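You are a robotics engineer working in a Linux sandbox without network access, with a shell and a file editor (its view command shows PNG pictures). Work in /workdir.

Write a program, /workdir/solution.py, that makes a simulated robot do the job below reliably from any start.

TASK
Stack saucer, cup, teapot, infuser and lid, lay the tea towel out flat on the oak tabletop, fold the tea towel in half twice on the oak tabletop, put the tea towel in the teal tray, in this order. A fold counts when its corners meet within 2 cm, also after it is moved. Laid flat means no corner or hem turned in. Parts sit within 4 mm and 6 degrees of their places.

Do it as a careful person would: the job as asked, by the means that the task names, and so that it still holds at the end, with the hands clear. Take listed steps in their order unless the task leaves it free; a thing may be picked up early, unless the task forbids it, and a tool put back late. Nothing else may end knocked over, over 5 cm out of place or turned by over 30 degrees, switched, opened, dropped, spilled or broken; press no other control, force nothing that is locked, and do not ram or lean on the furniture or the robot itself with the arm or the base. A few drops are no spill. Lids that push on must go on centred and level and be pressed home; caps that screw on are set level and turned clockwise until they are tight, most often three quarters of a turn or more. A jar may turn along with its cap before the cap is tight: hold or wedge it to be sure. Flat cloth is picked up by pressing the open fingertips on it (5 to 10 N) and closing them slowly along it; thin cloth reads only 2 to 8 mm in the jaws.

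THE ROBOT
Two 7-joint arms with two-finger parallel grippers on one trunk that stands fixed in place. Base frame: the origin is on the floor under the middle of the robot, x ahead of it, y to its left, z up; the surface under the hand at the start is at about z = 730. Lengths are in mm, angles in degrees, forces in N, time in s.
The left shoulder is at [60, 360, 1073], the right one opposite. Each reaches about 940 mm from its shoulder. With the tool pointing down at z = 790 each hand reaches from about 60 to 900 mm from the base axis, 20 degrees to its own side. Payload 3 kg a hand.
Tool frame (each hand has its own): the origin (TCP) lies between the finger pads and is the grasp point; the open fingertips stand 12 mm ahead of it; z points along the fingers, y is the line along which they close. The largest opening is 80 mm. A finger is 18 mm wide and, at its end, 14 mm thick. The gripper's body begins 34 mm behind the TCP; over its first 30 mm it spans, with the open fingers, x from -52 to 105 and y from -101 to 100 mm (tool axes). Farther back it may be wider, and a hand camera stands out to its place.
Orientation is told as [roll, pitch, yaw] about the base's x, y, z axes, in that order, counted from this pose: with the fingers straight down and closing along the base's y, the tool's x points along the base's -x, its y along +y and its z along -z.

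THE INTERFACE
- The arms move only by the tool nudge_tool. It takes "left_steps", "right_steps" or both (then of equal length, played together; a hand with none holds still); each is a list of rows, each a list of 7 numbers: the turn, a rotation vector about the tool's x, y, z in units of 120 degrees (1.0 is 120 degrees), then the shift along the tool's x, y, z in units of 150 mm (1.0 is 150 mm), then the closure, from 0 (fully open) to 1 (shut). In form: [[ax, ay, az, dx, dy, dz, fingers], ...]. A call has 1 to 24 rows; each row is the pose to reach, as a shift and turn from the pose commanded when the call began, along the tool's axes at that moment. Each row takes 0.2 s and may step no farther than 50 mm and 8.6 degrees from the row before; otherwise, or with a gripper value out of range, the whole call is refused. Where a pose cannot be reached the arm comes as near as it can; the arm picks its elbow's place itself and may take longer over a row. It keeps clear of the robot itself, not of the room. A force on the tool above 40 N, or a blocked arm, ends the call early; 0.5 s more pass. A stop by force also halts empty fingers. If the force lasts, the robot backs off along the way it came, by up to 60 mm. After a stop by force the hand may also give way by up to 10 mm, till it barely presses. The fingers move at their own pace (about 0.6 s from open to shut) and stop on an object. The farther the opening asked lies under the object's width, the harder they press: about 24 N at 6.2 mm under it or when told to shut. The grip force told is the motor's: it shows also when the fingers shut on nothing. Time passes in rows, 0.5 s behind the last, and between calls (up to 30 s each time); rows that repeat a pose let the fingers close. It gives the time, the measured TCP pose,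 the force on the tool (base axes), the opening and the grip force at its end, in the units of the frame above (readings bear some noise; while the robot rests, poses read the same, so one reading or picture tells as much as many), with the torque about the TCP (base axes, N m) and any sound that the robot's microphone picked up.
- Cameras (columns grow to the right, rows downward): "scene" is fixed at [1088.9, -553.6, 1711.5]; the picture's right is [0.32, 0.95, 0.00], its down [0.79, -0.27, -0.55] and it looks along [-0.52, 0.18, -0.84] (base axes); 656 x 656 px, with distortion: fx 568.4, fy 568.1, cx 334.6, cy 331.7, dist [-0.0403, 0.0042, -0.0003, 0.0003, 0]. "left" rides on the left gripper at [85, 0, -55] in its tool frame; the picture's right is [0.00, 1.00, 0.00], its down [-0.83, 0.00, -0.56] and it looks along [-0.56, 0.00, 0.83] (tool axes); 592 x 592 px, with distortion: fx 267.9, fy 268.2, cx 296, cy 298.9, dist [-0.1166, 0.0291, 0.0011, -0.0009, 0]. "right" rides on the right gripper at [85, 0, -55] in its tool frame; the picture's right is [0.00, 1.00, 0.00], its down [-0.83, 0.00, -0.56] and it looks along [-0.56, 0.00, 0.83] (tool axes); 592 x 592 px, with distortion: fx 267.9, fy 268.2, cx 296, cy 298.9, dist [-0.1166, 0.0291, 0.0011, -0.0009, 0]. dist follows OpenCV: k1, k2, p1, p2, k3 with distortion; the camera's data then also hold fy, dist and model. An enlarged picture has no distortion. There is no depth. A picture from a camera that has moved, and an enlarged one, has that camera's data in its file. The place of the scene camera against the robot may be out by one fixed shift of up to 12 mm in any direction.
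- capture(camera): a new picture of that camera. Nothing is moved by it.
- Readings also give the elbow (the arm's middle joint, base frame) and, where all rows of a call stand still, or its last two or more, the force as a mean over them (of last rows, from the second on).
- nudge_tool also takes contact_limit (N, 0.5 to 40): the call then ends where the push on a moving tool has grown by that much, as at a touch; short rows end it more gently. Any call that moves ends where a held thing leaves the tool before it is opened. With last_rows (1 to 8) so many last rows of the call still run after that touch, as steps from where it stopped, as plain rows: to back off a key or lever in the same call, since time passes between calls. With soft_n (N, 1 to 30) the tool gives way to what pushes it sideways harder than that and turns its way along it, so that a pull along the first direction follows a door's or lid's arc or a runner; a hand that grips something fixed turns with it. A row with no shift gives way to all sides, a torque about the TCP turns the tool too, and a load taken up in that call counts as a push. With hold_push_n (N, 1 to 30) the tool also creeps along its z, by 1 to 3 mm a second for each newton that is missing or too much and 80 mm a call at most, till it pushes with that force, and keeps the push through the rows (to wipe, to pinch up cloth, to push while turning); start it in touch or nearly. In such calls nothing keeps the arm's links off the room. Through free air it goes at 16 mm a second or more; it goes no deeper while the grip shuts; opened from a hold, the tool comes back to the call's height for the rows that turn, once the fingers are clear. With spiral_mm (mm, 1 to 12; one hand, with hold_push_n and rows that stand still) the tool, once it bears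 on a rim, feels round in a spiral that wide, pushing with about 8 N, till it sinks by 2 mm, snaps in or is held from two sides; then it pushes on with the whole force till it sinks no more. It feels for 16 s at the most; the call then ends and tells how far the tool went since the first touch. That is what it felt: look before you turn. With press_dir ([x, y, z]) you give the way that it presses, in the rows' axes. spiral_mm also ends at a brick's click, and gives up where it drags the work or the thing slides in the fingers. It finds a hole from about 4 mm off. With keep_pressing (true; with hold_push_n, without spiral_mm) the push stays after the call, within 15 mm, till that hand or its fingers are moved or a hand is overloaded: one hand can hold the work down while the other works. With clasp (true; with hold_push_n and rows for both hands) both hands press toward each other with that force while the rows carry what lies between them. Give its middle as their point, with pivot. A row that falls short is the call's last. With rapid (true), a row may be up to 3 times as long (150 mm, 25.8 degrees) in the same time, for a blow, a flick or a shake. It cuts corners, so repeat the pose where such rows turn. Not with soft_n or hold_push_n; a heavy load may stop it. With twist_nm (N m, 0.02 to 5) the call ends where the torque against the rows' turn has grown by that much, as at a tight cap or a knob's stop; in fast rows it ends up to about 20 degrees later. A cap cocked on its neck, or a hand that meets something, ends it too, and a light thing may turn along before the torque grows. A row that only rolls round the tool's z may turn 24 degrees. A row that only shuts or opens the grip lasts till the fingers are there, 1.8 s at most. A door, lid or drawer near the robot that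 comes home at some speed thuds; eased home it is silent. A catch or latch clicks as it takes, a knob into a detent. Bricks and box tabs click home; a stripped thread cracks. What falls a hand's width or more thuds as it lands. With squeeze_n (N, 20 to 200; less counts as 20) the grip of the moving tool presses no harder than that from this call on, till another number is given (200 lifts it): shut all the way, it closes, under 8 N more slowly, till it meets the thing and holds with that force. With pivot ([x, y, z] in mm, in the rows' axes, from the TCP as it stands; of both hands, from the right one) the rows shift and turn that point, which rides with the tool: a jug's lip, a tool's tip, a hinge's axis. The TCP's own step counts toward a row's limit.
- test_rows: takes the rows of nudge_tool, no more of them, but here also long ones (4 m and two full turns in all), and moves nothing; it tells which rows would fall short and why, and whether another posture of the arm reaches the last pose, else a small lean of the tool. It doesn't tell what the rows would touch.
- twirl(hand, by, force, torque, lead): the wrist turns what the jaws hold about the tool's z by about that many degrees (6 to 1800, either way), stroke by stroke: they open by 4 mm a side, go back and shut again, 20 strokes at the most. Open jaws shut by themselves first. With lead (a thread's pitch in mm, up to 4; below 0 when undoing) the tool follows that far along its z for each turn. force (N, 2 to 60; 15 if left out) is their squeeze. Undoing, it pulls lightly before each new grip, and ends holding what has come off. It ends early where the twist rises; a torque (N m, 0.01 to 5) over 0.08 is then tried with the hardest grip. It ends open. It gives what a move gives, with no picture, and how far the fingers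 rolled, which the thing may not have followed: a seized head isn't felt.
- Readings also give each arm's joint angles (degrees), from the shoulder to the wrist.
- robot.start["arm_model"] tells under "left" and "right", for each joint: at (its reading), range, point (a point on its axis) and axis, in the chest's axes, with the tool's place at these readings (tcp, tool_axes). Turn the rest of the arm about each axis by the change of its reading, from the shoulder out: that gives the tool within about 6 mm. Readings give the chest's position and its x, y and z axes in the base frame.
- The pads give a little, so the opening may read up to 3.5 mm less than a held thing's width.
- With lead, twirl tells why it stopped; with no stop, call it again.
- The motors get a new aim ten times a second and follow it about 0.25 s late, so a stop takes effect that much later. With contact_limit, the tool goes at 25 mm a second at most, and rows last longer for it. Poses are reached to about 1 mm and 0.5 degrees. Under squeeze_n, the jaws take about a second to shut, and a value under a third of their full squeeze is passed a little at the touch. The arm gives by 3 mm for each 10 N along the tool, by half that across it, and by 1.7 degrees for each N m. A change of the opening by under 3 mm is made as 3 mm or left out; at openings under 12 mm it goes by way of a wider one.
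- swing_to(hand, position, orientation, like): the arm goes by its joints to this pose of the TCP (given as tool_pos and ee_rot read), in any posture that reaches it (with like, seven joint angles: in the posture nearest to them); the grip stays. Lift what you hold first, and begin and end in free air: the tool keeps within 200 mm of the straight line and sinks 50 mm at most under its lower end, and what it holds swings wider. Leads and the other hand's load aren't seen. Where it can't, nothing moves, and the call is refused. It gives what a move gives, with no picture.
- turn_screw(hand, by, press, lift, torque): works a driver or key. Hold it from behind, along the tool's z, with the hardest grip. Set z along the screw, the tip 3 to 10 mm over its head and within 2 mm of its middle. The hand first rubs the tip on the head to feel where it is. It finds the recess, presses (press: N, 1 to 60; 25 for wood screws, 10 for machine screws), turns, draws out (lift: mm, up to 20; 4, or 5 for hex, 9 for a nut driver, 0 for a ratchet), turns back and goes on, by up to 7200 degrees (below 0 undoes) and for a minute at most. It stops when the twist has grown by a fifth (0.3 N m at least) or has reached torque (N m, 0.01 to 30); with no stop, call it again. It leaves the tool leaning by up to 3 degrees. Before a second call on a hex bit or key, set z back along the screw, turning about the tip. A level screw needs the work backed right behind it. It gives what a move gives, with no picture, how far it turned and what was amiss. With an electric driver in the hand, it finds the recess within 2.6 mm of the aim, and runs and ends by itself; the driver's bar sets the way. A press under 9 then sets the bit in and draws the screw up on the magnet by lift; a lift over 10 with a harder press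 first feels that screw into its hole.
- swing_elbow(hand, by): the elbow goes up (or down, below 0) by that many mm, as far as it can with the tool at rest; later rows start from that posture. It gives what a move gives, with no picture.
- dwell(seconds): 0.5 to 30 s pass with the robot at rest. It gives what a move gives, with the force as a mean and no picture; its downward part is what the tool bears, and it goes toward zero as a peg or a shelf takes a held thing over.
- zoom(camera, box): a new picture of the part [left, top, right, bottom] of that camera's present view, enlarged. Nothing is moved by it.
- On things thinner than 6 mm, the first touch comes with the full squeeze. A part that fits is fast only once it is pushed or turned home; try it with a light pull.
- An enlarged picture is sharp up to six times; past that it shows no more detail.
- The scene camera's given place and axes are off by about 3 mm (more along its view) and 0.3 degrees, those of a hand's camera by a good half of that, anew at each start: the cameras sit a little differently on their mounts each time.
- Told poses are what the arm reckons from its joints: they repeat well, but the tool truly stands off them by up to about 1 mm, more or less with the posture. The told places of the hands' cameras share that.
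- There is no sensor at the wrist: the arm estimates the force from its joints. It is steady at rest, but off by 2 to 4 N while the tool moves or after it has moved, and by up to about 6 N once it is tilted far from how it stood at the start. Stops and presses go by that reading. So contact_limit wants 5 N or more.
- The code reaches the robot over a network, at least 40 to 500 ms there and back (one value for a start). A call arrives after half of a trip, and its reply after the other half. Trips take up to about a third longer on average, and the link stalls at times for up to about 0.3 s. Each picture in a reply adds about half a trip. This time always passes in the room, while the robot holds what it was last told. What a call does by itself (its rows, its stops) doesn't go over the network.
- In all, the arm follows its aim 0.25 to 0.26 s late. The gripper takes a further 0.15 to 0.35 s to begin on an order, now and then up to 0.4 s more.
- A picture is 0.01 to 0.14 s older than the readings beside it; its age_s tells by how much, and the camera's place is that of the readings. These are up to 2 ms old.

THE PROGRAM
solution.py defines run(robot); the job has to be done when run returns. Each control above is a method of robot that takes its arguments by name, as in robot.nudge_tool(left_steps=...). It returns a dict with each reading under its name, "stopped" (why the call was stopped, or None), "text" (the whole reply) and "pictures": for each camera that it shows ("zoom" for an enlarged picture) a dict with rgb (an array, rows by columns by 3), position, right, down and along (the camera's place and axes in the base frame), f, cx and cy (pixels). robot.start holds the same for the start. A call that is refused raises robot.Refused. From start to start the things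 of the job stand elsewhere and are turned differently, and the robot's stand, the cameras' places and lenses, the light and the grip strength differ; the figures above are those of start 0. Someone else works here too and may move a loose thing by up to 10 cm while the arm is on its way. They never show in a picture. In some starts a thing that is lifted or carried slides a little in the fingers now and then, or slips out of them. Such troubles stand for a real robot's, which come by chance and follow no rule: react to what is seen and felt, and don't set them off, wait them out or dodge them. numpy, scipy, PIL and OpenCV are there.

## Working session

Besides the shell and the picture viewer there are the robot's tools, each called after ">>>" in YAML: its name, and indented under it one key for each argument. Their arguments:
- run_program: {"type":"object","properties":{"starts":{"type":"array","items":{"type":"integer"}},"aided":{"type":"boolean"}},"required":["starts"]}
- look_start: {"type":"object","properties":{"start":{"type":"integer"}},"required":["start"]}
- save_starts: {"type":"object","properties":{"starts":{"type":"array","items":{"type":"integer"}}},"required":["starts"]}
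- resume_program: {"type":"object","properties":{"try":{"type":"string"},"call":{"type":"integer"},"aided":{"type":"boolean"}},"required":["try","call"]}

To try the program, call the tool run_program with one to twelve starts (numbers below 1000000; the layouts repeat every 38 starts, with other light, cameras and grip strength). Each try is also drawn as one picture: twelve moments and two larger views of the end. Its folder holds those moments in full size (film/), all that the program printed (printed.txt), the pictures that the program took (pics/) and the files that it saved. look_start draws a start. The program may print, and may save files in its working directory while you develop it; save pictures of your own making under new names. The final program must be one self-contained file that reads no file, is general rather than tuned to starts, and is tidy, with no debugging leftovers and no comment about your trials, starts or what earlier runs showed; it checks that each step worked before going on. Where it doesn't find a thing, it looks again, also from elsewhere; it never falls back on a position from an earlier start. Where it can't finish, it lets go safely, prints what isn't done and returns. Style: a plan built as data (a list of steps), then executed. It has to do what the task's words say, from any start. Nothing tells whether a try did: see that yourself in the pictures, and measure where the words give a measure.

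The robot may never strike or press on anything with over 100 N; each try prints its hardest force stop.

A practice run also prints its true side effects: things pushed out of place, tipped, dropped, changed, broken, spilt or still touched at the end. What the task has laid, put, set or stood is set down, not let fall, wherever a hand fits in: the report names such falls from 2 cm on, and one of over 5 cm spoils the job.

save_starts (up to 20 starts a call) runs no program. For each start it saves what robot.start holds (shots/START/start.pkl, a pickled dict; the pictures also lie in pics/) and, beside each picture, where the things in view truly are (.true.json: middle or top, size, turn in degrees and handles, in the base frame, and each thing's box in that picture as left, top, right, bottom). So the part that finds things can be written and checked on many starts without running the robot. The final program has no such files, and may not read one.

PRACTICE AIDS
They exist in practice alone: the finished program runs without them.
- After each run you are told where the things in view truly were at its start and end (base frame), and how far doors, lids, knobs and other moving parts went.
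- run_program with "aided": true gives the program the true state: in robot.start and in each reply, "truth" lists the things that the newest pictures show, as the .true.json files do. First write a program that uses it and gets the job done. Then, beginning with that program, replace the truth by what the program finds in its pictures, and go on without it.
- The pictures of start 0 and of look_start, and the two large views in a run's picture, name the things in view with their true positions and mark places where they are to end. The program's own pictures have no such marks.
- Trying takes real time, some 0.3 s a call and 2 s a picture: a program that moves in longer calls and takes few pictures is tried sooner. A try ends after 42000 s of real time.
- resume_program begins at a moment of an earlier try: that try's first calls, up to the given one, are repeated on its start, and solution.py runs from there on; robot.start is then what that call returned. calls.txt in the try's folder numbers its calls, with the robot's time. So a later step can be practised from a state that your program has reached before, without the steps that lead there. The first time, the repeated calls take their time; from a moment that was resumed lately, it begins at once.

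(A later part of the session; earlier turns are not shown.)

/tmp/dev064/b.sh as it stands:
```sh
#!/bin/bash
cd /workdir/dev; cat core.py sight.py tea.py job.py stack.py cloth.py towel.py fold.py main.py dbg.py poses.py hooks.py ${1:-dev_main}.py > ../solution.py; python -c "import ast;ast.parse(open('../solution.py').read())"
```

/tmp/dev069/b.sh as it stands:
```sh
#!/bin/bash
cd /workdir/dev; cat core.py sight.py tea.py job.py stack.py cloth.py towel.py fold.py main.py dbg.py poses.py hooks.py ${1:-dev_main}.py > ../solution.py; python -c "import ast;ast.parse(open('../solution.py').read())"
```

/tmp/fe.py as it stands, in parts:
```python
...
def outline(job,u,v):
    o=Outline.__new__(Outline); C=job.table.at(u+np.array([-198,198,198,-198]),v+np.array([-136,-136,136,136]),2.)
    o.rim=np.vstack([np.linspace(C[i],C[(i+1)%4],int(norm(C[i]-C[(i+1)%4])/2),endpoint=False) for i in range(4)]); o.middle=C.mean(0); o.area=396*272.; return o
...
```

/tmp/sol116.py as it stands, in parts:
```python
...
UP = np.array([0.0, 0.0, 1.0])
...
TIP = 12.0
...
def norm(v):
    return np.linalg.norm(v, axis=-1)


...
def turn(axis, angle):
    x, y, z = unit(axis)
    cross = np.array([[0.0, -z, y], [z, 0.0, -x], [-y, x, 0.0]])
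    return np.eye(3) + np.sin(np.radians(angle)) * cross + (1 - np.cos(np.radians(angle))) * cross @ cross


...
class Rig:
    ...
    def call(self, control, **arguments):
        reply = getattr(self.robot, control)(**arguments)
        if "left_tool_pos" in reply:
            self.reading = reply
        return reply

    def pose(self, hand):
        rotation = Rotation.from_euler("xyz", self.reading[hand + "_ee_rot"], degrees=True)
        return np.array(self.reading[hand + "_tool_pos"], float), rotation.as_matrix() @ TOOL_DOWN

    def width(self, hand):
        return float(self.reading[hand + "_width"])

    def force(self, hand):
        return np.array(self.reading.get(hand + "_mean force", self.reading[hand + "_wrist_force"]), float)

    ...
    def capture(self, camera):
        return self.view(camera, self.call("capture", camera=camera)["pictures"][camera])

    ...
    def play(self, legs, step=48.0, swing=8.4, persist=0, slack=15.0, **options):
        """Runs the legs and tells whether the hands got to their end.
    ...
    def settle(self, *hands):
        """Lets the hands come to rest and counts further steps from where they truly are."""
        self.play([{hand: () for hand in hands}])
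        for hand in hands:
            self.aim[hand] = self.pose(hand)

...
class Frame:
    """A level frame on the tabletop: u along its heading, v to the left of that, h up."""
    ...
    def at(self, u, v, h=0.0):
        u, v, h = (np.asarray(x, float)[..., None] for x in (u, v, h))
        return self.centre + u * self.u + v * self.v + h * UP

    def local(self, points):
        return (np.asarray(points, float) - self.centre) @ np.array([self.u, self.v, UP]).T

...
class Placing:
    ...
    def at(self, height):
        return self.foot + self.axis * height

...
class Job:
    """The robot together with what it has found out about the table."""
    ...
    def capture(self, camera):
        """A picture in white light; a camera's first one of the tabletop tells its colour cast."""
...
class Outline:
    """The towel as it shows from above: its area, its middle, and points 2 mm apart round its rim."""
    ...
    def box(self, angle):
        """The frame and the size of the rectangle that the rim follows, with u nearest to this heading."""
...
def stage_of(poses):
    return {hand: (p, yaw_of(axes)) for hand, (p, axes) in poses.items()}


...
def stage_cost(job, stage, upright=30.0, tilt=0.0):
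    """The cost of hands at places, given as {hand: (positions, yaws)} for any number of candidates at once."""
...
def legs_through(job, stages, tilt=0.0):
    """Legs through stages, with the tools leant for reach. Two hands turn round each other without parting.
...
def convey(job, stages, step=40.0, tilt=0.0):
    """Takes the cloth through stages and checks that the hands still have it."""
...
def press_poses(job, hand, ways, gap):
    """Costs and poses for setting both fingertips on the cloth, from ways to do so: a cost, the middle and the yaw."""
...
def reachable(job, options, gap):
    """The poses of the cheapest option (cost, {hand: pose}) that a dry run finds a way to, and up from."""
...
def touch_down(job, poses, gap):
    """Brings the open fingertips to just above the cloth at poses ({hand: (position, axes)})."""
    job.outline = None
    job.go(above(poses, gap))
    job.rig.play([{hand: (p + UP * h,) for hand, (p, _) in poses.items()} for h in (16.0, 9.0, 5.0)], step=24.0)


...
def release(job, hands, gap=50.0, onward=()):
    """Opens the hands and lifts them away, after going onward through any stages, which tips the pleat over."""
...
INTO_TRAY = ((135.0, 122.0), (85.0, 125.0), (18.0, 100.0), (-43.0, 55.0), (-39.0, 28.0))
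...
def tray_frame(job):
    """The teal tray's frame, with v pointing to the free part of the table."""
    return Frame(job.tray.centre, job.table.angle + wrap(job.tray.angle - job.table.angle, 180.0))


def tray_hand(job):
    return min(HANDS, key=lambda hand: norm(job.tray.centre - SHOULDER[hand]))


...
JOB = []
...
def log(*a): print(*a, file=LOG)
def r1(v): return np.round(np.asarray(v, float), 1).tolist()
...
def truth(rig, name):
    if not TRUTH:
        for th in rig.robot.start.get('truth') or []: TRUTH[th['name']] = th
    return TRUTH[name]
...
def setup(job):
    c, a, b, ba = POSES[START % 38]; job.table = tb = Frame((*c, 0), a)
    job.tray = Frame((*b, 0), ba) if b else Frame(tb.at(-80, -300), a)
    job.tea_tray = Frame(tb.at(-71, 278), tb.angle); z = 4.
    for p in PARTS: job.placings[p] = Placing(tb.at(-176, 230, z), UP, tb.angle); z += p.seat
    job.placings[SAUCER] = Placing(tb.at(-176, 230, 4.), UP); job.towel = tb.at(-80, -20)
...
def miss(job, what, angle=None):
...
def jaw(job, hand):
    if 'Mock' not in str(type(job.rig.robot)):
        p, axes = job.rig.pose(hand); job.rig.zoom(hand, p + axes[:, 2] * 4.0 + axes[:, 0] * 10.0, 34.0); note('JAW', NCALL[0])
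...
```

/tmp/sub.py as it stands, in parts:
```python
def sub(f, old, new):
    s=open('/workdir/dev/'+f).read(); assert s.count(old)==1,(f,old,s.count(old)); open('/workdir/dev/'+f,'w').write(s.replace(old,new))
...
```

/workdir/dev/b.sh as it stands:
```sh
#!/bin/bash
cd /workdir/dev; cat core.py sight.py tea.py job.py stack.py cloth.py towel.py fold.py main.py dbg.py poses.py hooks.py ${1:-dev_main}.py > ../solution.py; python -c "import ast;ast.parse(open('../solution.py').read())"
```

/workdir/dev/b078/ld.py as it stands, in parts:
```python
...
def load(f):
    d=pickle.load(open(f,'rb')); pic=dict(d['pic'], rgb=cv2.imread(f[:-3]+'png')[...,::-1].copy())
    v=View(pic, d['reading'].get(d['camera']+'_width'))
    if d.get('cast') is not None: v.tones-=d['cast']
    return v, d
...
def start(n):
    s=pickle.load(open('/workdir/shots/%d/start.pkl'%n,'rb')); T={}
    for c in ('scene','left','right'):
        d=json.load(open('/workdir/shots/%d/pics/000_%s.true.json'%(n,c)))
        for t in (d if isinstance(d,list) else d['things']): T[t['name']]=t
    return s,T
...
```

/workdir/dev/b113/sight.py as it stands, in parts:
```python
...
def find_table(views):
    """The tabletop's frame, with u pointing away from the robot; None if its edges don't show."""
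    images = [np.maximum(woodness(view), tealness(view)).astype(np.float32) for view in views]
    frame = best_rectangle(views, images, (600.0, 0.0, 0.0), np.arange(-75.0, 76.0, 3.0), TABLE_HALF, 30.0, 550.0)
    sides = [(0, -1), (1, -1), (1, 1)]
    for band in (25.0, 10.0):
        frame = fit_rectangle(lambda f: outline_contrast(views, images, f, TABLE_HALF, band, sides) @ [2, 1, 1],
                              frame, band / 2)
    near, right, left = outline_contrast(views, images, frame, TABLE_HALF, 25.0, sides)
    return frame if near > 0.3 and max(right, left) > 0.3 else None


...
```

```bash
cd /workdir; python - <<'E'
exec(open('/tmp/sub.py').read())
sub('sight.py','near > 0.3 and max(right, left) > 0.3','near > 0.3 and right + left > 0.2')
E
grep -n " 550\.\| 54[0-9]\.\| 55[1-9]\." runs/116_start702/calls.txt | head -14; head -3 runs/116_start702/calls.txt; sed -n 424,458p runs/116_start702/log.txt | cut -c1-210; cat dev/x60.py; cat /tmp/scp.py | head -30
```

```text
310:310 542.1 s nudge_tool
311:311 543.0 s nudge_tool
312:312 544.5 s nudge_tool
313:313 544.9 s test_rows
314:314 547.3 s nudge_tool
315:315 547.5 s capture
316:316 550.4 s nudge_tool
317:317 550.6 s capture
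318:318 550.9 s zoom
319:319 551.2 s test_rows
320:320 556.1 s nudge_tool
321:321 557.6 s nudge_tool
1 0.9 s test_rows
2 4.7 s nudge_tool
3 4.9 s test_rows
   > TRUE[[-167,-9,6],[-164,-8,3],[-163,-9,1],[-164,-11,8]] 0.27 outline(27% sure 1.00)
#318 zoom scene real=2 
   > MISS slid [[-1,-3,6],[-1,1,3],[-1,2,1],[2,0,8]] f1 [4,2] max 7 top 23 w [] t 550.4
   > reach 0 12.25 ((r [-62.5, -133.4] 1.42 0.08))
#320 nudge_tool R[21] [732.1, -92.1, 799.8] [0.3, 0.0, 46.3] F[-1.4, 0.5, 0.4] w44.7/0 q[13,52,11,81,-12,48,-19] t=556.1 real=4 
#321 nudge_tool R[4] [732.2, -92.2, 746.2] [0.4, 0.0, 46.4] F[-1.6, 0.3, 1.9] w44.7/0 t=557.6 real=5 
#322 nudge_tool R[12] [734.1, -92.2, 746.6] [0.3, -0.3, 46.1] F[-2.82, 0.9, 8.44] w15.0/2 q[14,58,10,78,-12,44,-18] t=561.9 real=31 STOP stopped in row 12 (right hand): the held thing left the tool; the command
#323 nudge_tool R[1] [733.6, -91.9, 746.2] [0.1, 0.1, 46.6] F[-1.4, 0.4, 1.3] w17.9/0 t=562.7 real=6 
#324 nudge_tool R[1] [733.2, -91.5, 746.2] [0.1, 0.1, 46.6] F[-0.86, -0.36, 2.38] w17.9/0 t=563.6 real=5 
#325 nudge_tool R[2] [732.9, -91.3, 748.8] [0.1, 0.2, 46.6] F[-1.8, 0.5, -0.5] w17.9/0 t=564.6 real=8 
#326 nudge_tool R[1] [733.2, -91.4, 749.1] [0.1, 0.2, 46.6] F[-1.87, 0.46, -0.34] w17.9/0 t=565.5 real=5 
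#327 nudge_tool R[5] [734.2, -90.5, 752.4] [0.1, -0.1, 46.2] F[-3.2, -0.37, 3.1] w5.1/2 t=568.0 real=17 STOP stopped in row 5 (right hand): the held thing left the tool; the commanded pose is now the measured o
#328 nudge_tool R[1] [734.2, -90.5, 751.9] [-0.1, 0.0, 46.8] F[-1.4, 0.5, 5.5] w3.5/36 t=569.3 real=9 
   > pinch 18.00 ((3.50 36.20)) TRUE[[-161,-18,6],[-158,-19,3],[-158,-19,1],[-132,-19,6]] 0.23
#329 zoom scene real=5 
   > MISS scoop [[-1,-9,6],[0,-5,3],[0,-5,1],[0,20,6]] f1 [29,2] max 29 top 44 w [3.5] t 569.3
#330 nudge_tool R[2] [733.6, -91.2, 768.8] [0.0, 0.1, 46.3] F[-2.3, 1.5, -1.4] w3.4/36 t=570.6 real=10 
   > lifted 3.40 35.60
#331 nudge_tool R[20] [882.1, -244.7, 759.8] [-9.8, -12.8, 46.5] F[-1.0, 1.4, 2.9] w3.4/36 q[3,74,8,52,-11,40,-33] t=575.3 real=40 
   > convey TRUE[[-149,-231,10],[-146,-233,6],[-148,-238,5],[-93,-233,10]] 0.22
#332 zoom scene real=3 
   > MISS in [[-3,-15,10],[0,-12,6],[4,-14,5],[-1,41,10]] f1 [56,5] max 55 top 64 w [3.4] t 575.3
   > carried 3.40 36.00
#333 nudge_tool R[1] [881.5, -244.7, 757.3] [-9.8, -12.7, 46.6] F[-1.67, 1.0, 0.25] w26.4/0 t=576.8 real=13 
#334 nudge_tool R[4] [881.6, -245.1, 845.9] [-9.8, -12.7, 46.5] F[-2.5, 0.0, -0.9] w26.4/0 t=578.3 real=12 
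#336 nudge_tool R[9] [779.4, -231.1, 1081.8] [2.1, -11.9, -0.3] F[-1.7, 1.9, -0.2] w80.0/0 q[7,26,4,84,-2,58,11] t=581.2 real=2 
#337 capture right real=2 
#338 nudge_tool R[11] [779.7, -231.6, 1081.4] [-2.0, 12.0, -179.9] F[-3.3, -0.8, -0.4] w80.0/0 q[-13,29,30,84,-17,59,-161] t=584.4 real=2 
#339 capture right real=2 
   > TRUE[[-147,-224,11],[-144,-225,6],[-147,-231,5],[-93,-227,11]] 0.25 outline(26% sure 1.00)
   > tray [-89.0, -75.0] [119.7, 84.1] [139.6, 198.3] [2.8, 7.7, 10.9, 1.1] 7.50 TRUE[[-147,-224,11],[-144,-225,6],[-147,-231,5],[-93,-227,11]] 0.25
#340 zoom scene real=2 
   > MISS tray [[-3,-14,11],[-2,-11,6],[4,-14,5],[1,40,11]] f1 [55,6] max 54 top 38 w [] t 584.4
   > fold [-52.5, -301.5, 2.0] [-53.5, -301.6, 0.0] -95.78 [139.6, 198.3] [2.8, 7.7, 10.9, 1.1] 7.50 0.99 199.72 TRUE[[-147,-224,11],[-144,-225,6],[-147,-231,5],[-93,-227,11]] 0.25
#341 zoom scene real=2 

def skip_tea(job):
    foot = job.placings[SAUCER].foot.copy()
    for part, placing in list(job.placings.items()):
        if part is not SAUCER: job.placings[replace(part, name=part.name + ' loose')] = placing
    z = 0.0
    for part in PARTS: job.placings[part] = Placing(foot + UP * z, UP, job.placings[part].handle); z += part.seat
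PLAN[1:6] = [Step('skip', skip_tea, 1)]
def variants(job, lay, path, tilt, span):
    way = FIRST_FOLD if span > 195 else SECOND_FOLD
    if path[0][0] != path[1][0] or not VARY: return
    edge = path[0][0] - 32.0
    for name, p, t in (('top', way.on_top(), tilt), ('low', way.over_edge(edge, 32.0), 12.0), ('high', way.over_edge(edge, 76.0), 48.0), ('std', path, tilt))[(way is FIRST_FOLD) * 3:]:
        if way is FIRST_FOLD: break
        stages = [lay.stages(span, ((60.0, path[0][1] + 5.0),))[0]] + lay.stages(span, p)[:-1]
        if job.rig.shortfall(legs_through(job, stages, t * lay.side)) < 30:
            convey(job, stages, 28.0, t * lay.side); miss(job, 'v_' + name, lay.onward())
_run = run
def run(robot):
    try: _run(robot)
    except Exception:
        import traceback; log(traceback.format_exc())
VARY = True
CAP[:] = [22, 34]
import sys,re,cv2,numpy as np,pickle
rows=[]
for r in sys.argv[1:]:
    f=0; last=None; ims=[]; cap=None
    for l in open('/workdir/runs/%s/log.txt'%r):
        if 'STEP put the tea towel' in l: f=1
        m=re.match(r'#(\d+) (zoom|capture)',l)
        if m and m[2]=='zoom': last=int(m[1])
        if m and m[2]=='capture': cap=int(m[1])
        if f and re.search(r'MISS (slid|scoop|fold|tray)',l) and len(ims)<4:
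            k=re.search(r'MISS (\w+)',l)[1]
            im=cv2.imread('/workdir/runs/%s/shots/%03d.png'%(r,last if k=='scoop' else cap))
            if k!='scoop':
                d=pickle.load(open('/workdir/runs/%s/shots/%03d.pkl'%(r,cap),'rb')); p=d['pic']
                q=(np.array(d['truth']['tea towel']['centre'],float)-p['position'])@np.array([p['right'],p['down'],p['along']]).T
                x,y=np.clip(q[:2]/q[2]*p['f']*.95+[p['cx'],p['cy']],95,495).astype(int); im=im[y-95:y+95,x-95:x+95]
            im=cv2.resize(im,(340,340),interpolation=cv2.INTER_CUBIC); cv2.putText(im,r[-3:]+' '+k,(4,18),0,.6,(255,255,255),2); ims.append(im)
    rows.append(np.hstack((ims+[np.zeros((340,340,3),np.uint8)]*4)[:3]))
cv2.imwrite('/workdir/view/b.png',np.vstack(rows))
```

```bash
cd /workdir; grep -ln queue dev/*.py dev/*.sh; grep -n "queue" dev/*.py | head -5 | cut -c1-260; tail -22 dev/e57.py | cut -c1-220; cat dev/x.sh dev/s.sh | cut -c1-200; grep -n "def slide" -A32 dev/towel.py
```

```text
dev/e51.py
dev/e52.py
dev/e53.py
dev/e54.py
dev/e55.py
dev/e56.py
dev/e57.py
dev/r.py
dev/e51.py:5:    f = '/workdir/dev/queue.json'; q = json.load(open(f))
dev/e52.py:5:    f = '/workdir/dev/queue.json'; q = json.load(open(f))
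dev/e53.py:5:    f = '/workdir/dev/queue.json'; q = json.load(open(f))
dev/e54.py:5:    f = '/workdir/dev/queue.json'; q = json.load(open(f))
dev/e55.py:5:    f = '/workdir/dev/queue.json'; q = json.load(open(f))
    rig.gap[hand] = 0.0; rig.settle(hand); w = [rig.width(hand), rig.reading[hand + '_finger_force']]; p1 = rig.aim[hand][0]
    if lift:
        rig.play([{hand: (p1 + UP * lift,), 'rows': 4}, {hand: (), 'rows': 1}], persist=2); s.append(state()); w.append(rig.width(hand))
        if PAR.get('jaw', 1): jaw(job, hand)
    log('   > TRIAL %d gap%d p%s in%d lean%d bias%d %s | %s | %s w %s' % (n, gap, push, inset, np.degrees(np.arcsin(axes[:, 2] @ u)) + 0.01, bias, shown, pre, ' '.join(s), w))
    if n == len(PAR['trials']) - 1: return False
    if lift: rig.play([{hand: (p1 + UP * 4.0,)}], step=15.0, persist=2)
    rig.play([{hand: (None, None, 12.0)}])
    pressed(job, hand, 9.0, min(80.0, gap + PAR.get('over', 12.0)), 7.0, drift=-drift, twist=-twist, rest=2); rig.play([{hand: (rig.aim[hand][0] + UP * 25.0,)}], persist=2)
    return True
LAST = [None]
def run(robot):
    try:
        job = Job(robot); JOB.append(job); setup(job); rig = job.rig; params()
        robot.start['pictures'].update({h: rig.call('capture', camera=h)['pictures'][h] for h in HANDS})
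        rig.call('capture', camera='scene')
        C = np.array(truth(rig, 'tea towel')['own_corners'], float)
        ORDER[:] = [0, 1, 3, 2] if C[:2, 2].sum() > C[2:, 2].sum() else [3, 2, 0, 1]
        for n, t in enumerate(PAR['trials']):
            if not trial(job, n, **t): break
    except Exception:
        import traceback; log(traceback.format_exc())
#!/bin/bash
for r in "$@"; do echo "== $r"; grep -a "   > \|Error\|STOP" /workdir/runs/${r}*/log.txt | grep -av "convey\|> towel\|reach 0\|> TRUE\|> ends\|> choose\|changed by as much" | sed 's/^   > //; s/\.0\b/
#!/bin/bash
# compact log: dev/s.sh RUN starts...
r=$1; shift
for s in "$@"; do echo "== $s"; grep -a "   > \|STOP\|Error" /workdir/runs/${r}_start$s/log.txt | grep -av "> convey\|> look\|> reach 0\|changed by as much\|> TRUE\|> station [a-z]* 0" | sed 's/^   > 
438:def slide(job, ways, shift, turned=0.0):
439-    """Presses on the cloth in one of some ways (a cost, the middle, the yaw) and slides it, turning as well."""
440-    posts, options = job.posts(), []
441-    for hand in HANDS:
442-        for cost, poses in press_poses(job, hand, ways, OPEN):
443-            p, axes = poses[hand]
444-            final = turn(UP, turned) @ axes
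445-            if abs(wrist_roll(hand, p + shift, yaw_of(final)) - wrist_roll(hand, p, yaw_of(axes)) - turned) < 120.0:
446-                options.append((cost + pressing_cost(job, hand, p + shift, final, OPEN, posts), poses))
447-    poses = reachable(job, options, OPEN)
448-    (hand, (_, axes)), = poses.items()
449-    press(job, poses, OPEN, 6.5)
450-    job.rig.move(hand, (job.rig.aim[hand][0] + shift, turn(UP, turned) @ axes), (), step=13.0, swing=7.0,
451-                 hold_push_n=6.5, press_dir=[float(x) for x in -axes[2]])
452-    release(job, [hand], OPEN)
453-
454-
455-def draw_onto_table(job):
456-    """Draws the towel by its far end until the near end has come up over the table's edge."""
457-    outline = see_towel(job)
458-    note('laid', outline, 'towel')
459-    u, v, _ = job.table.local(outline.rim).T
460-    if u.max() < -170.0:
461-        raise Failed("too little of the towel lay on the table")
462-    middles = [np.mean([v[band].min(), v[band].max()]) if band.any() else 0.0
463-               for band in (np.abs(u - u.max() + 60.0) < 30.0, np.abs(u + 240.0) < 20.0)]
464-    end = np.median(u[(u > u.max() - 90.0) & (np.abs(v - middles[0]) < 60.0) | (u == u.max())])
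465-    skew = np.clip(np.degrees(np.arctan2(middles[0] - middles[1], max(end + 180.0, 150.0))), -10.0, 10.0)
466-    point = job.table.at(end - 20.0, middles[0])
467-    goal = job.table.at(FLAT_AT + TOWEL[0] / 2 - 20.0, np.clip(lane(job), middles[0] - 25.0, middles[0] + 25.0))
468-    note('draw', skew, job.table.local(point), job.table.local(goal))
469-    slide(job, [(0.0, point, job.table.angle + skew)], goal - point, -skew)
470-    job.towel = goal - job.table.u * 180.0
```

```bash
cd /workdir; cat > dev/e60.py <<'E'

import json
def pop():
    f = '/workdir/dev/queue.json'; q = json.load(open(f)); json.dump(q[1:], open(f, 'w')); return q[0]
def state(job, angle):
    C = np.array(truth(job.rig, 'tea towel')['own_corners'], float); L = Frame(C.mean(0), angle).local(C)
    return 'sp%d%s' % (max(norm(a - b) for a in C for b in C), str(np.round(L[:, :2]).astype(int).tolist()).replace(' ', ''))
def trial(job, depth=24.0, out=10.0, tilt=6.0, push=6.0, narrow=12.0, drift=1.0, rise=1.5, shut=3.0, squeeze=None, rate=3.0, along=0.0, hover=None, **kw):
    rig, tray, hand = job.rig, tray_frame(job), tray_hand(job)
    frame, size = job.outline.box(job.crease); gap = depth + out; s = [state(job, frame.angle)]
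    grip = frame.at(size[0] / 2 - depth + gap / 2, along)
    options = press_poses(job, hand, [(0.0, grip, frame.angle + 90.0)], gap)
    a, back, _ = tray.local(grip)
    path = [tray.at(a, max(back - 60.0, 160.0), 120.0)] + [tray.at(0.0, v, h) for v, h in INTO_TRAY]
    def stages_of(poses):
        p, yaw = stage_of(poses)[hand]
        return [{hand: (p + UP * 25.0, yaw)}] + [{hand: (q, yaw + tray.angle - 90.0 - frame.angle)} for q in path]
    poses = reachable(job, [(cost + sum(stage_cost(job, x) for x in stages_of(poses)[1:5]), poses) for cost, poses in options], gap)
    p, axes = poses[hand]; R = turn(frame.v, tilt)
    poses = {hand: (p + TIP * axes[:, 2] - TIP * R @ axes[:, 2] + UP * 4.0, R @ axes)}
    touch_down(job, poses, gap)
    down = [float(x) for x in -rig.aim[hand][1][2]]
    rig.play([{hand: (), 'rows': 6}], hold_push_n=push, press_dir=down); z = [rig.pose(hand)[0][2] - 742.0]
    opt = dict(hold_push_n=push, press_dir=down)
    if hover is not None:
        rig.play([{hand: (rig.aim[hand][0] + UP * hover,)}]); opt = {}
    rig.play([{hand: (rig.aim[hand][0] - frame.u * drift * (gap - narrow) / 2, None, narrow), 'rows': int((gap - narrow) / rate)}], persist=3, **opt)
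    rig.settle(hand); z.append(rig.pose(hand)[0][2] - 742.0); jaw(job, hand); miss(job, 'swept'); s.append(state(job, frame.angle))
    p = rig.aim[hand][0] + UP * rise; give = 0.4 * np.clip(rig.force(hand)[2], 0.0, push)
    rig.play([{hand: (p + UP * give,), 'rows': 2}]); rig.settle(hand)
    rig.play([{hand: (p - frame.u * drift * (narrow - 6.0) / 2, None, shut), 'rows': 3}, {hand: ()}], persist=2, **({'squeeze_n': squeeze} if squeeze else {}))
    w = [(rig.width(hand), rig.reading[hand + '_finger_force'])]; jaw(job, hand); s.append(state(job, frame.angle))
    stages = stages_of({hand: rig.aim[hand]})
    rig.play(legs_through(job, stages[:1]), step=20.0, persist=2); w.append((rig.width(hand), rig.reading[hand + '_finger_force'])); miss(job, 'lifted'); s.append(state(job, frame.angle))
    try:
        if w[-1][1] > 2.0:
            convey(job, stages[1:], step=20.0); w.append((rig.width(hand), rig.reading[hand + '_finger_force']))
            release(job, [hand], 26.0); miss(job, 'tray'); s.append(state(job, frame.angle))
    finally: log('   > TRIAL', PAR, '\n     ', ' '.join(s), '\n      w', w, 'z', r1(z))
PAR = {}
def run(robot):
    try:
        job = Job(robot); JOB.append(job); setup(job); rig = job.rig; PAR.update(pop())
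        robot.start['pictures'].update({h: rig.call('capture', camera=h)['pictures'][h] for h in ('right', 'scene')})
        t = truth(rig, 'teal tray'); job.tray = Frame(t['centre'], t['yaw'] + 90.0)
        job.towel = np.array(truth(rig, 'tea towel')['centre'], float); job.crease = tray_frame(job).angle - 90.0
        job.outline = Outline([job.capture('right')], job.table)
        trial(job, **PAR)
    except Exception:
        import traceback; log(traceback.format_exc())
E
bash dev/b.sh e60; cat > /tmp/tr.py <<'E'
import sys,re,glob,cv2,numpy as np
rows=[]
for r in sys.argv[1:]:
    d=glob.glob('/workdir/runs/%s_*'%r)[0]; t=open(d+'/log.txt').read()
    i=t.find('> TRIAL'); print(r,t[i+8:] if i>=0 else t[-700:])
    ims=[cv2.resize(cv2.imread(d+'/shots/%03d.png'%int(n)),(300,300),interpolation=cv2.INTER_AREA) for n in re.findall(r'#(\d+) zoom',t)]
    if ims: cv2.putText(ims[0],r,(4,20),0,.7,(255,255,255),2)
    rows.append(np.hstack((ims+[np.zeros((300,300,3),np.uint8)]*5)[:5]))
cv2.imwrite('/workdir/view/b.png',np.vstack(rows))
E
echo '[{"tilt":6},{"tilt":0},{"tilt":12}]' > dev/queue.json; python - <<'E'
import pickle
d=pickle.load(open('/workdir/runs/116_start702/shots/317.pkl','rb')); print(d['truth'].get('teal tray'), d['truth'].keys())
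E
```

```text
{'name': 'teal tray', 'centre': [851.0, -217.0, 747.0], 'size': [182.0, 250.0, 35.0], 'yaw': -45.0, 'tilt': 0, 'foot_top_z': [730.0, 765.0]} dict_keys(['blue-rimmed saucer', 'wide teacup', 'little teapot', 'tea infuser', 'teapot lid', 'tea towel', 'oak tabletop', 'basket', 'wooden tea tray', 'coffee mill drawer', 'coffee mill', 'teal tray', 'pepper mill', 'pepper mill crank', 'coffee mill crank'])
```

>>> resume_program:
  try: "116_start702"
  call: 317
  aided: true

```text
start 702: the program ran to its end; ended at 578 s after 22 calls; force stops 0; side effects: none; picture: runs/118_start702/film.png
truly, at the start (base frame, mm): blue-rimmed saucer middle [392.0, 81.0, 741.0], turned -45.0 degrees; wide teacup middle [488.0, 177.0, 759.0], turned 135.0 degrees; little teapot middle [496.0, 293.0, 770.0], turned -45.0 degrees; tea infuser middle [355.0, 218.0, 758.0], turned -45.0 degrees; teapot lid middle [293.0, 156.0, 748.0], turned -45.0 degrees; tea towel middle [692.0, 53.0, 752.0], its own corners [[620.0, 16.0, 732.0], [612.0, -27.0, 733.0], [711.0, 10.0, 749.0], [774.0, 180.0, 731.0]], 23% lying open; oak tabletop top [680.0, 43.0, 730.0], turned -45.0 degrees; basket top [851.0, -217.0, 734.0], turned -45.0 degrees; wooden tea tray middle [433.0, 190.0, 737.0], turned -45.0 degrees; coffee mill drawer middle [811.0, 518.0, 944.0], slid to -0.0 (shut 0.0, open 70.0); coffee mill middle [792.0, 537.0, 982.0], turned 45.0 degrees; teal tray middle [851.0, -217.0, 747.0], turned -45.0 degrees; pepper mill middle [594.0, 679.0, 960.0], turned 45.0 degrees
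truly, at the end (base frame, mm): blue-rimmed saucer middle [399.0, 86.0, 741.0], turned -44.0 degrees; wide teacup middle [389.0, 79.0, 764.0], turned -142.0 degrees; little teapot middle [399.0, 88.0, 817.0], turned -142.0 degrees; tea towel middle [848.0, -212.0, 738.0], its own corners [[733.0, -234.0, 740.0], [738.0, -233.0, 737.0], [739.0, -235.0, 735.0], [736.0, -233.0, 741.0]], 26% lying open; oak tabletop top [680.0, 43.0, 730.0], turned -45.0 degrees; basket top [851.0, -217.0, 734.0], turned -45.0 degrees; teal tray middle [851.0, -217.0, 747.0], turned -45.0 degrees; pepper mill middle [594.0, 679.0, 960.0], turned 45.0 degrees; pepper mill crank middle [619.0, 704.0, 1044.0], turned to 0.0 degrees (shut 0.0, open 360.0)
truly, parts that move: coffee mill drawer slides from 0 (shut) to 70 (open) mm: -0 at the start, -0 to -0 on the way, -0 at the end; pepper mill crank turns from 0 (shut) to 360 (open) degrees: 0 at the start, 0 to 0 on the way, 0 at the end
```

```bash
cd /workdir; python /tmp/tr.py 118
```

```text
118 {'tilt': 6} 
      sp7[[-1,-3],[-1,1],[0,2],[2,0]] sp7[[-1,-3],[-1,1],[-1,2],[2,0]] sp6[[0,-3],[-1,1],[-1,1],[2,0]] sp7[[0,-3],[0,1],[-1,2],[2,0]] sp7[[-2,-3],[1,2],[3,1],[-1,0]] 
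      w [(4.0, 35.0), (4.7, 13.3), (4.7, 13.4)] z [3.4, 3.5]
```

View /workdir/view/b.png

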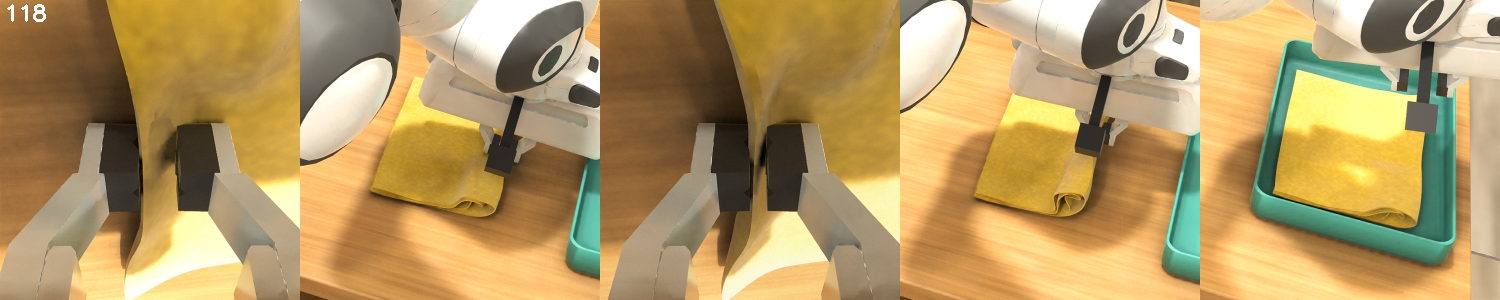

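>>> resume_program:
  try: "116_start702"
  call: 317
  aided: true

```text
start 702: the program ran to its end; ended at 578 s after 22 calls; force stops 0; side effects: none; picture: runs/119_start702/film.png
truly, at the start (base frame, mm): blue-rimmed saucer middle [392.0, 81.0, 741.0], turned -45.0 degrees; wide teacup middle [488.0, 177.0, 759.0], turned 135.0 degrees; little teapot middle [496.0, 293.0, 770.0], turned -45.0 degrees; tea infuser middle [355.0, 218.0, 758.0], turned -45.0 degrees; teapot lid middle [293.0, 156.0, 748.0], turned -45.0 degrees; tea towel middle [692.0, 53.0, 752.0], its own corners [[620.0, 16.0, 732.0], [612.0, -27.0, 733.0], [711.0, 10.0, 749.0], [774.0, 180.0, 731.0]], 23% lying open; oak tabletop top [680.0, 43.0, 730.0], turned -45.0 degrees; basket top [851.0, -217.0, 734.0], turned -45.0 degrees; wooden tea tray middle [433.0, 190.0, 737.0], turned -45.0 degrees; coffee mill drawer middle [811.0, 518.0, 944.0], slid to -0.0 (shut 0.0, open 70.0); coffee mill middle [792.0, 537.0, 982.0], turned 45.0 degrees; teal tray middle [851.0, -217.0, 747.0], turned -45.0 degrees; pepper mill middle [594.0, 679.0, 960.0], turned 45.0 degrees
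truly, at the end (base frame, mm): blue-rimmed saucer middle [399.0, 86.0, 741.0], turned -44.0 degrees; tea towel middle [848.0, -205.0, 738.0], its own corners [[732.0, -217.0, 742.0], [736.0, -216.0, 736.0], [737.0, -218.0, 735.0], [735.0, -217.0, 743.0]], 26% lying open; basket top [851.0, -217.0, 734.0], turned -45.0 degrees; teal tray middle [851.0, -217.0, 747.0], turned -45.0 degrees; pepper mill middle [594.0, 679.0, 960.0], turned 45.0 degrees; pepper mill crank middle [619.0, 704.0, 1044.0], turned to 0.0 degrees (shut 0.0, open 360.0)
truly, parts that move: coffee mill drawer slides from 0 (shut) to 70 (open) mm: -0 at the start, -0 to -0 on the way, -0 at the end; pepper mill crank turns from 0 (shut) to 360 (open) degrees: 0 at the start, 0 to 0 on the way, 0 at the end
```

>>> resume_program:
  try: "116_start702"
  call: 317
  aided: true

```text
start 702: the program ran to its end; ended at 579 s after 23 calls; force stops 0; side effects: none; picture: runs/120_start702/film.png
truly, at the start (base frame, mm): blue-rimmed saucer middle [392.0, 81.0, 741.0], turned -45.0 degrees; wide teacup middle [488.0, 177.0, 759.0], turned 135.0 degrees; little teapot middle [496.0, 293.0, 770.0], turned -45.0 degrees; tea infuser middle [355.0, 218.0, 758.0], turned -45.0 degrees; teapot lid middle [293.0, 156.0, 748.0], turned -45.0 degrees; tea towel middle [692.0, 53.0, 752.0], its own corners [[620.0, 16.0, 732.0], [612.0, -27.0, 733.0], [711.0, 10.0, 749.0], [774.0, 180.0, 731.0]], 23% lying open; oak tabletop top [680.0, 43.0, 730.0], turned -45.0 degrees; basket top [851.0, -217.0, 734.0], turned -45.0 degrees; wooden tea tray middle [433.0, 190.0, 737.0], turned -45.0 degrees; coffee mill drawer middle [811.0, 518.0, 944.0], slid to -0.0 (shut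 0.0, open 70.0); coffee mill middle [792.0, 537.0, 982.0], turned 45.0 degrees; teal tray middle [851.0, -217.0, 747.0], turned -45.0 degrees; pepper mill middle [594.0, 679.0, 960.0], turned 45.0 degrees
truly, at the end (base frame, mm): blue-rimmed saucer middle [399.0, 86.0, 741.0], turned -44.0 degrees; wide teacup middle [389.0, 79.0, 764.0], turned -142.0 degrees; tea towel middle [849.0, -205.0, 738.0], its own corners [[733.0, -216.0, 740.0], [737.0, -215.0, 736.0], [738.0, -218.0, 735.0], [736.0, -216.0, 741.0]], 26% lying open; basket top [848.0, -212.0, 734.0], turned -45.0 degrees; teal tray middle [848.0, -212.0, 747.0], turned -45.0 degrees; pepper mill middle [594.0, 679.0, 960.0], turned 45.0 degrees; pepper mill crank middle [619.0, 704.0, 1044.0], turned to 0.0 degrees (shut 0.0, open 360.0)
truly, parts that move: coffee mill drawer slides from 0 (shut) to 70 (open) mm: -0 at the start, -0 to -0 on the way, -0 at the end; pepper mill crank turns from 0 (shut) to 360 (open) degrees: 0 at the start, 0 to 0 on the way, 0 at the end
```

```bash
cd /workdir; python /tmp/tr.py 119 120
```

```text
119 {'tilt': 0} 
      sp7[[-1,-3],[-1,1],[-1,2],[2,0]] sp7[[0,-3],[-1,1],[-1,2],[2,0]] sp7[[0,-3],[-1,1],[-1,2],[2,0]] sp8[[0,-2],[-1,1],[-1,2],[2,0]] sp8[[-2,-2],[0,1],[2,1],[0,0]] 
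      w [(4.5, 11.6), (3.0, 4.0), (3.5, 5.2)] z [4.6, 6.6]

120 {'tilt': 12} 
      sp7[[-1,-3],[-1,1],[-1,2],[2,0]] sp8[[0,-3],[-1,1],[-1,2],[2,0]] sp6[[0,-3],[-1,1],[-1,1],[2,0]] sp7[[0,-3],[-1,1],[-1,2],[2,0]] sp7[[-2,-2],[0,2],[3,0],[0,0]] 
      w [(5.1, 15.3), (3.1, 3.2), (3.5, 5.3)] z [6.2, 4.4]
```

```bash
cd /workdir; echo '[{"tilt":6,"depth":31,"shut":2.0},{"tilt":6,"depth":25,"shut":0.0,"squeeze":20}]' > dev/queue.json; for s in 684 685 687 691 693 696 699 702 710 716; do echo "== $s layout $((s%38))"; awk '/STEP fold the tea towel in half again/{f=1} /STEP (put|lay)/{f=0} f' runs/116_start$s/log.txt | grep -a "> tilt\|> within\|> pinch\|MISS \(v_\|down\|fold\|pinched\)\|> fold\|CRAMP" | sed 's/TRUE.*//; s/^   > //' | cut -c1-150 | head -12; done
```

```text
== 684 layout 0
within 140.12 [-40.0, 20.0, 0.0] -90.31 False
tilt 35.00 top [-200.0, -40.0, 0.0]
pinch 20.00 ((2.50 19.90) (4.10 26.60)) 
tilt 35.00 top [-200.0, -40.0, 0.0]
pinch 20.00 ((4.50 27.10) (4.20 27.20)) 
MISS pinched [[-111,0,1],[121,2,5],[105,-4,5],[-115,2,2]] f1 [5,17] max 236 top 22 w [4.5, 4.2] t 645.6
MISS down [[-8,2,2],[-5,3,1],[22,-8,1],[-9,2,5]] f1 [3,29] max 32 top 31 w [4.3, 4.2] t 652.1
fold [-145.2, -35.2, 2.0] [-144.8, -35.0, 0.0] -178.83 [142.9, 205.0] [8.2, 2.3, 3.4, 2.4] 6.53 1.05 204.62 
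MISS fold [[-8,1,2],[-5,3,1],[21,-7,1],[-9,2,5]] f1 [3,28] max 31 top 19 w [] t 674.5
== 685 layout 1
within 86.86 [-100.0, -20.0, 0.0] 15.07 False
tilt 22.00 edge [40.0, -50.0, 0.0]
pinch 20.00 ((2.70 33.10) (2.70 8.60)) 
tilt 35.00 top [-0.0, -20.0, 0.0]
pinch 20.00 ((3.50 36.20) (3.20 35.10)) 
MISS pinched [[-121,1,1],[117,-1,1],[117,1,3],[-114,-1,4]] f1 [8,3] max 238 top 26 w [3.5, 3.2] t 577.1
MISS down [[-7,0,2],[-6,3,1],[13,-2,1],[1,-2,6]] f1 [9,20] max 20 top 34 w [3.5, 3.0] t 585.4
fold [-48.4, -44.2, 2.0] [-48.3, -44.1, 0.0] 15.86 [143.0, 199.0] [4.6, 3.7, 4.9, 2.9] 3.01 1.02 199.89 
MISS fold [[-7,1,2],[-6,2,1],[14,-2,1],[-1,-1,7]] f1 [9,20] max 21 top 21 w [] t 603.2
== 687 layout 3
within 30.63 [-47.9, -21.2, 0.0] 0.32 True
tilt 35.00 edge [80.0, -50.0, 0.0]
pinch 20.00 ((3.00 43.50) (3.00 40.00)) 
MISS pinched [[-118,4,4],[119,1,1],[112,0,3],[-113,-4,4]] f1 [9,7] max 237 top 25 w [3.0, 3.0] t 490.9
MISS down [[-3,4,6],[-4,3,1],[5,-2,1],[1,-6,6]] f1 [11,10] max 11 top 31 w [3.2, 3.0] t 501.6
MISS v_low [[-2,2,6],[-6,4,1],[6,1,1],[2,-7,7]] f1 [9,12] max 14 top 32 w [3.2, 3.0] t 512.4
MISS v_high [[-4,4,7],[-3,-1,2],[6,-1,1],[0,-3,7]] f1 [8,9] max 12 top 32 w [3.0, 2.8] t 522.8
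MISS v_std [[-4,5,7],[-5,2,1],[6,-2,1],[3,-5,8]] f1 [13,13] max 14 top 31 w [3.0, 2.8] t 533.8
fold [31.8, -59.7, 2.0] [32.0, -59.3, 0.0] -0.84 [144.5, 200.8] [7.4, 4.4, 3.4, 6.0] 5.15 1.03 202.63 
MISS fold [[-4,6,7],[-5,2,1],[7,-3,1],[2,-5,6]] f1 [12,13] max 14 top 20 w [] t 550.5
within 30.89 [-48.7, -20.3, 0.0] -0.19 True
tilt 35.00 edge [60.0, -60.0, 0.0]
== 691 layout 7
within 22.09 [-68.7, -41.5, 0.0] 14.81 True
tilt 35.00 edge [60.0, -20.0, 0.0]
pinch 20.00 ((4.10 25.60) (2.40 23.60)) 
tilt 35.00 edge [40.0, -20.0, 0.0]
pinch 20.00 ((4.30 25.70) (2.40 25.90)) 
tilt 35.00 edge [40.0, -20.0, 0.0]
pinch 0.01 ((4.90 26.10) (4.60 7.70)) 
MISS pinched [[114,-3,7],[-114,3,3],[-118,1,1],[119,-1,1]] f1 [8,4] max 236 top 23 w [4.9, 4.6] t 626.0
MISS down [[7,-2,1],[-1,1,5],[-4,0,3],[-2,0,1]] f1 [9,4] max 11 top 30 w [4.6, 4.3] t 634.7
MISS v_high [[5,0,1],[1,0,6],[-6,2,4],[1,-1,3]] f1 [5,8] max 11 top 30 w [4.6, 4.3] t 643.5
MISS v_std [[6,-1,1],[0,0,6],[-6,2,3],[0,0,2]] f1 [6,7] max 12 top 28 w [4.9, 4.3] t 652.9
fold [-17.5, -26.7, 2.0] [-17.2, -26.3, 0.0] -1.70 [143.5, 196.7] [5.9, 3.8, 4.6, 6.9] 4.69 1.01 197.91 
== 693 layout 9
within 14.88 [-84.9, -21.6, 0.0] 1.37 True
tilt 35.00 edge [-40.0, -70.0, 0.0]
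pinch 20.00 ((3.90 33.30) (2.30 32.50)) 
tilt 35.00 edge [-20.0, -50.0, 0.0]
pinch 20.00 ((4.40 31.90) (2.80 24.60)) 
tilt 35.00 edge [0.0, -40.0, 0.0]
pinch 0.01 ((6.20 10.50) (4.60 8.30)) 
MISS pinched [[110,0,3],[-105,-2,2],[-119,0,1],[113,1,1]] f1 [4,14] max 231 top 26 w [6.2, 4.6] t 563.8
MISS down [[6,2,1],[9,-5,6],[-9,2,4],[-5,2,3]] f1 [11,19] max 19 top 28 w [6.2, 3.7] t 572.7
MISS v_low [[5,4,1],[12,-8,5],[-8,-1,5],[-10,4,3]] f1 [15,21] max 25 top 29 w [4.4, 3.7] t 580.5
MISS v_std [[4,3,1],[13,-7,4],[-9,1,5],[-8,3,3]] f1 [12,24] max 24 top 28 w [4.6, 3.7] t 588.3
fold [-46.7, -51.1, 2.0] [-46.6, -50.6, 0.0] 5.32 [148.8, 200.9] [9.0, 8.3, 5.8, 6.7] 7.53 1.05 205.36 
== 696 layout 12
within 14.68 [-84.7, -26.1, 0.0] 2.49 True
tilt 35.00 edge [-20.0, -20.0, 0.0]
pinch 20.00 ((6.40 28.20) (2.20 39.80)) 
tilt 35.00 edge [-60.0, -60.0, 0.0]
pinch 20.00 ((3.20 36.80) (3.20 40.40)) 
MISS pinched [[-119,6,5],[122,-6,12],[122,-11,1],[-125,10,1]] f1 [8,12] max 248 top 30 w [3.2, 3.2] t 754.5
MISS down [[-4,5,7],[16,-11,1],[8,-16,3],[-21,23,1]] f1 [25,9] max 50 top 34 w [2.9, 2.9] t 763.0
MISS v_low [[-4,0,5],[14,-8,1],[10,-16,2],[-20,24,1]] f1 [29,9] max 49 top 33 w [2.9, 3.1] t 771.6
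MISS v_std [[-3,2,6],[13,-10,1],[10,-19,2],[-20,26,1]] f1 [30,10] max 54 top 34 w [2.9, 2.9] t 779.7
fold [-111.6, -69.6, 2.0] [-112.1, -67.9, 0.0] -2.80 [155.3, 212.9] [22.3, 17.9, 11.0, 13.7] 15.42 1.13 213.13 
MISS fold [[-2,2,6],[13,-10,1],[9,-19,2],[-21,27,1]] f1 [31,10] max 54 top 20 w [] t 795.1
== 699 layout 15
within 32.49 [-46.2, -32.2, 0.0] -0.88 True
tilt 35.00 edge [80.0, -60.0, 0.0]
pinch 20.00 ((3.50 41.10) (3.90 43.70)) 
MISS pinched [[115,0,3],[-107,-8,1],[-124,8,1],[115,0,1]] f1 [2,24] max 239 top 30 w [3.5, 3.9] t 460.1
MISS down [[3,2,1],[13,-13,1],[-10,7,4],[-5,5,2]] f1 [9,31] max 30 top 33 w [3.5, 3.9] t 470.0
MISS v_low [[5,3,1],[8,-12,1],[-12,7,4],[-2,3,3]] f1 [7,28] max 27 top 34 w [3.5, 3.9] t 479.9
MISS v_high [[2,2,1],[15,-14,1],[-11,8,4],[-6,4,2]] f1 [8,34] max 33 top 33 w [3.5, 3.7] t 489.6
MISS v_std [[4,2,1],[13,-13,1],[-11,8,4],[-6,4,1]] f1 [10,32] max 32 top 33 w [3.5, 3.7] t 500.0
fold [29.7, -67.4, 2.0] [29.3, -67.5, 0.0] -0.15 [149.8, 205.4] [15.9, 10.8, 11.2, 6.8] 12.31 1.08 209.38 
MISS fold [[5,2,1],[13,-14,1],[-11,8,4],[-6,4,1]] f1 [11,33] max 32 top 19 w [] t 520.2
== 702 layout 18
within 15.12 [-63.5, -21.8, 0.0] 1.98 True
tilt 35.00 edge [-40.0, -60.0, 0.0]
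pinch 20.00 ((3.60 36.10) (3.40 35.80)) 
MISS pinched [[-119,2,3],[121,1,1],[116,-3,2],[-117,0,4]] f1 [3,6] max 240 top 25 w [3.6, 3.4] t 471.2
MISS down [[-3,-2,6],[3,0,4],[5,-2,1],[-6,4,6]] f1 [6,4] max 13 top 34 w [3.6, 3.5] t 480.3
MISS v_low [[-11,1,3],[10,-2,3],[11,-3,1],[-10,4,5]] f1 [4,2] max 22 top 33 w [3.6, 3.4] t 488.1
MISS v_high [[-1,-2,5],[1,-1,3],[-1,1,1],[0,2,7]] f1 [4,3] max 6 top 36 w [3.6, 3.2] t 498.8
MISS v_std [[-3,-1,6],[3,-1,3],[2,0,1],[-2,2,8]] f1 [4,2] max 8 top 35 w [3.5, 3.2] t 506.8
fold [-79.7, -76.1, 2.0] [-79.3, -76.8, 0.0] 5.53 [142.1, 199.9] [5.7, 2.5, 6.8, 5.2] 4.48 1.01 201.57 
MISS fold [[1,-3,6],[-1,1,3],[-2,2,1],[2,0,7]] f1 [3,2] max 7 top 23 w [] t 524.9
within 14.69 [-63.5, -22.3, 0.0] 2.35 True
tilt 35.00 edge [-20.0, -40.0, 0.0]
== 710 layout 26
within 46.00 [-50.2, -16.0, 0.0] 0.01 True
tilt 24.00 top [80.0, -80.0, 0.0]
pinch 20.00 ((5.50 29.70) (3.80 30.20)) 
MISS pinched [[121,1,1],[-120,-2,1],[-121,-2,3],[120,2,5]] f1 [4,2] max 242 top 22 w [5.5, 3.8] t 488.3
MISS down [[-5,-2,1],[-5,-2,3],[-5,-1,4],[15,4,1]] f1 [21,1] max 20 top 33 w [4.9, 3.9] t 495.8
fold [21.6, -72.2, 2.0] [21.4, -72.0, 0.0] 0.17 [143.3, 202.4] [3.5, 6.9, 3.3, 2.0] 4.54 1.04 203.51 
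MISS fold [[-6,-2,1],[-6,-2,3],[-4,-1,5],[15,4,1]] f1 [22,3] max 21 top 21 w [] t 514.5
== 716 layout 32
within 114.93 [40.0, 20.0, 0.0] -90.46 False
tilt 35.00 top [-20.0, -60.0, 0.0]
pinch 20.00 ((4.50 36.80) (7.00 4.70)) 
MISS pinched [[-103,14,3],[113,-5,2],[111,-9,1],[-121,0,5]] f1 [23,4] max 233 top 25 w [4.5, 7.0] t 502.3
MISS down [[12,13,1],[3,-2,2],[-7,-7,3],[-8,-5,10]] f1 [29,11] max 28 top 37 w [4.2, 7.0] t 510.0
fold [-74.5, -64.9, 2.0] [-74.9, -64.1, 0.0] 11.96 [147.5, 207.8] [12.1, 15.8, 4.8, 11.4] 12.48 1.08 208.73 
MISS fold [[12,13,1],[3,-2,2],[-6,-7,3],[-9,-5,10]] f1 [29,10] max 28 top 26 w [] t 527.1
within 114.81 [40.0, 20.0, 0.0] 89.43 False
tilt 35.00 top [-20.0, -60.0, 0.0]
pinch 20.00 ((2.20 37.20) (2.60 36.70)) 
tilt 35.00 top [0.0, -20.0, 0.0]
pinch 20.00 ((3.50 37.40) (7.00 4.30)) 
```

>>> resume_program:
  try: "116_start702"
  call: 317
  aided: true

```text
start 702: the program ran to its end; ended at 578 s after 22 calls; force stops 0; side effects: none; picture: runs/121_start702/film.png
truly, at the start (base frame, mm): blue-rimmed saucer middle [392.0, 81.0, 741.0], turned -45.0 degrees; wide teacup middle [488.0, 177.0, 759.0], turned 135.0 degrees; little teapot middle [496.0, 293.0, 770.0], turned -45.0 degrees; tea infuser middle [355.0, 218.0, 758.0], turned -45.0 degrees; teapot lid middle [293.0, 156.0, 748.0], turned -45.0 degrees; tea towel middle [692.0, 53.0, 752.0], its own corners [[620.0, 16.0, 732.0], [612.0, -27.0, 733.0], [711.0, 10.0, 749.0], [774.0, 180.0, 731.0]], 23% lying open; oak tabletop top [680.0, 43.0, 730.0], turned -45.0 degrees; basket top [851.0, -217.0, 734.0], turned -45.0 degrees; wooden tea tray middle [433.0, 190.0, 737.0], turned -45.0 degrees; coffee mill drawer middle [811.0, 518.0, 944.0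], slid to -0.0 (shut 0.0, open 70.0); coffee mill middle [792.0, 537.0, 982.0], turned 45.0 degrees; teal tray middle [851.0, -217.0, 747.0], turned -45.0 degrees; pepper mill middle [594.0, 679.0, 960.0], turned 45.0 degrees
truly, at the end (base frame, mm): blue-rimmed saucer middle [399.0, 86.0, 741.0], turned -44.0 degrees; wide teacup middle [389.0, 79.0, 764.0], turned -142.0 degrees; tea towel middle [850.0, -183.0, 744.0], its own corners [[759.0, -191.0, 788.0], [761.0, -186.0, 784.0], [760.0, -183.0, 782.0], [774.0, -178.0, 774.0]], 23% lying open; basket top [851.0, -217.0, 734.0], turned -45.0 degrees; teal tray middle [851.0, -217.0, 747.0], turned -45.0 degrees; pepper mill middle [594.0, 679.0, 960.0], turned 45.0 degrees; pepper mill crank middle [619.0, 704.0, 1044.0], turned to 0.0 degrees (shut 0.0, open 360.0)
truly, parts that move: coffee mill drawer slides from 0 (shut) to 70 (open) mm: -0 at the start, -0 to -0 on the way, -0 at the end; pepper mill crank turns from 0 (shut) to 360 (open) degrees: 0 at the start, 0 to 0 on the way, 0 at the end
```

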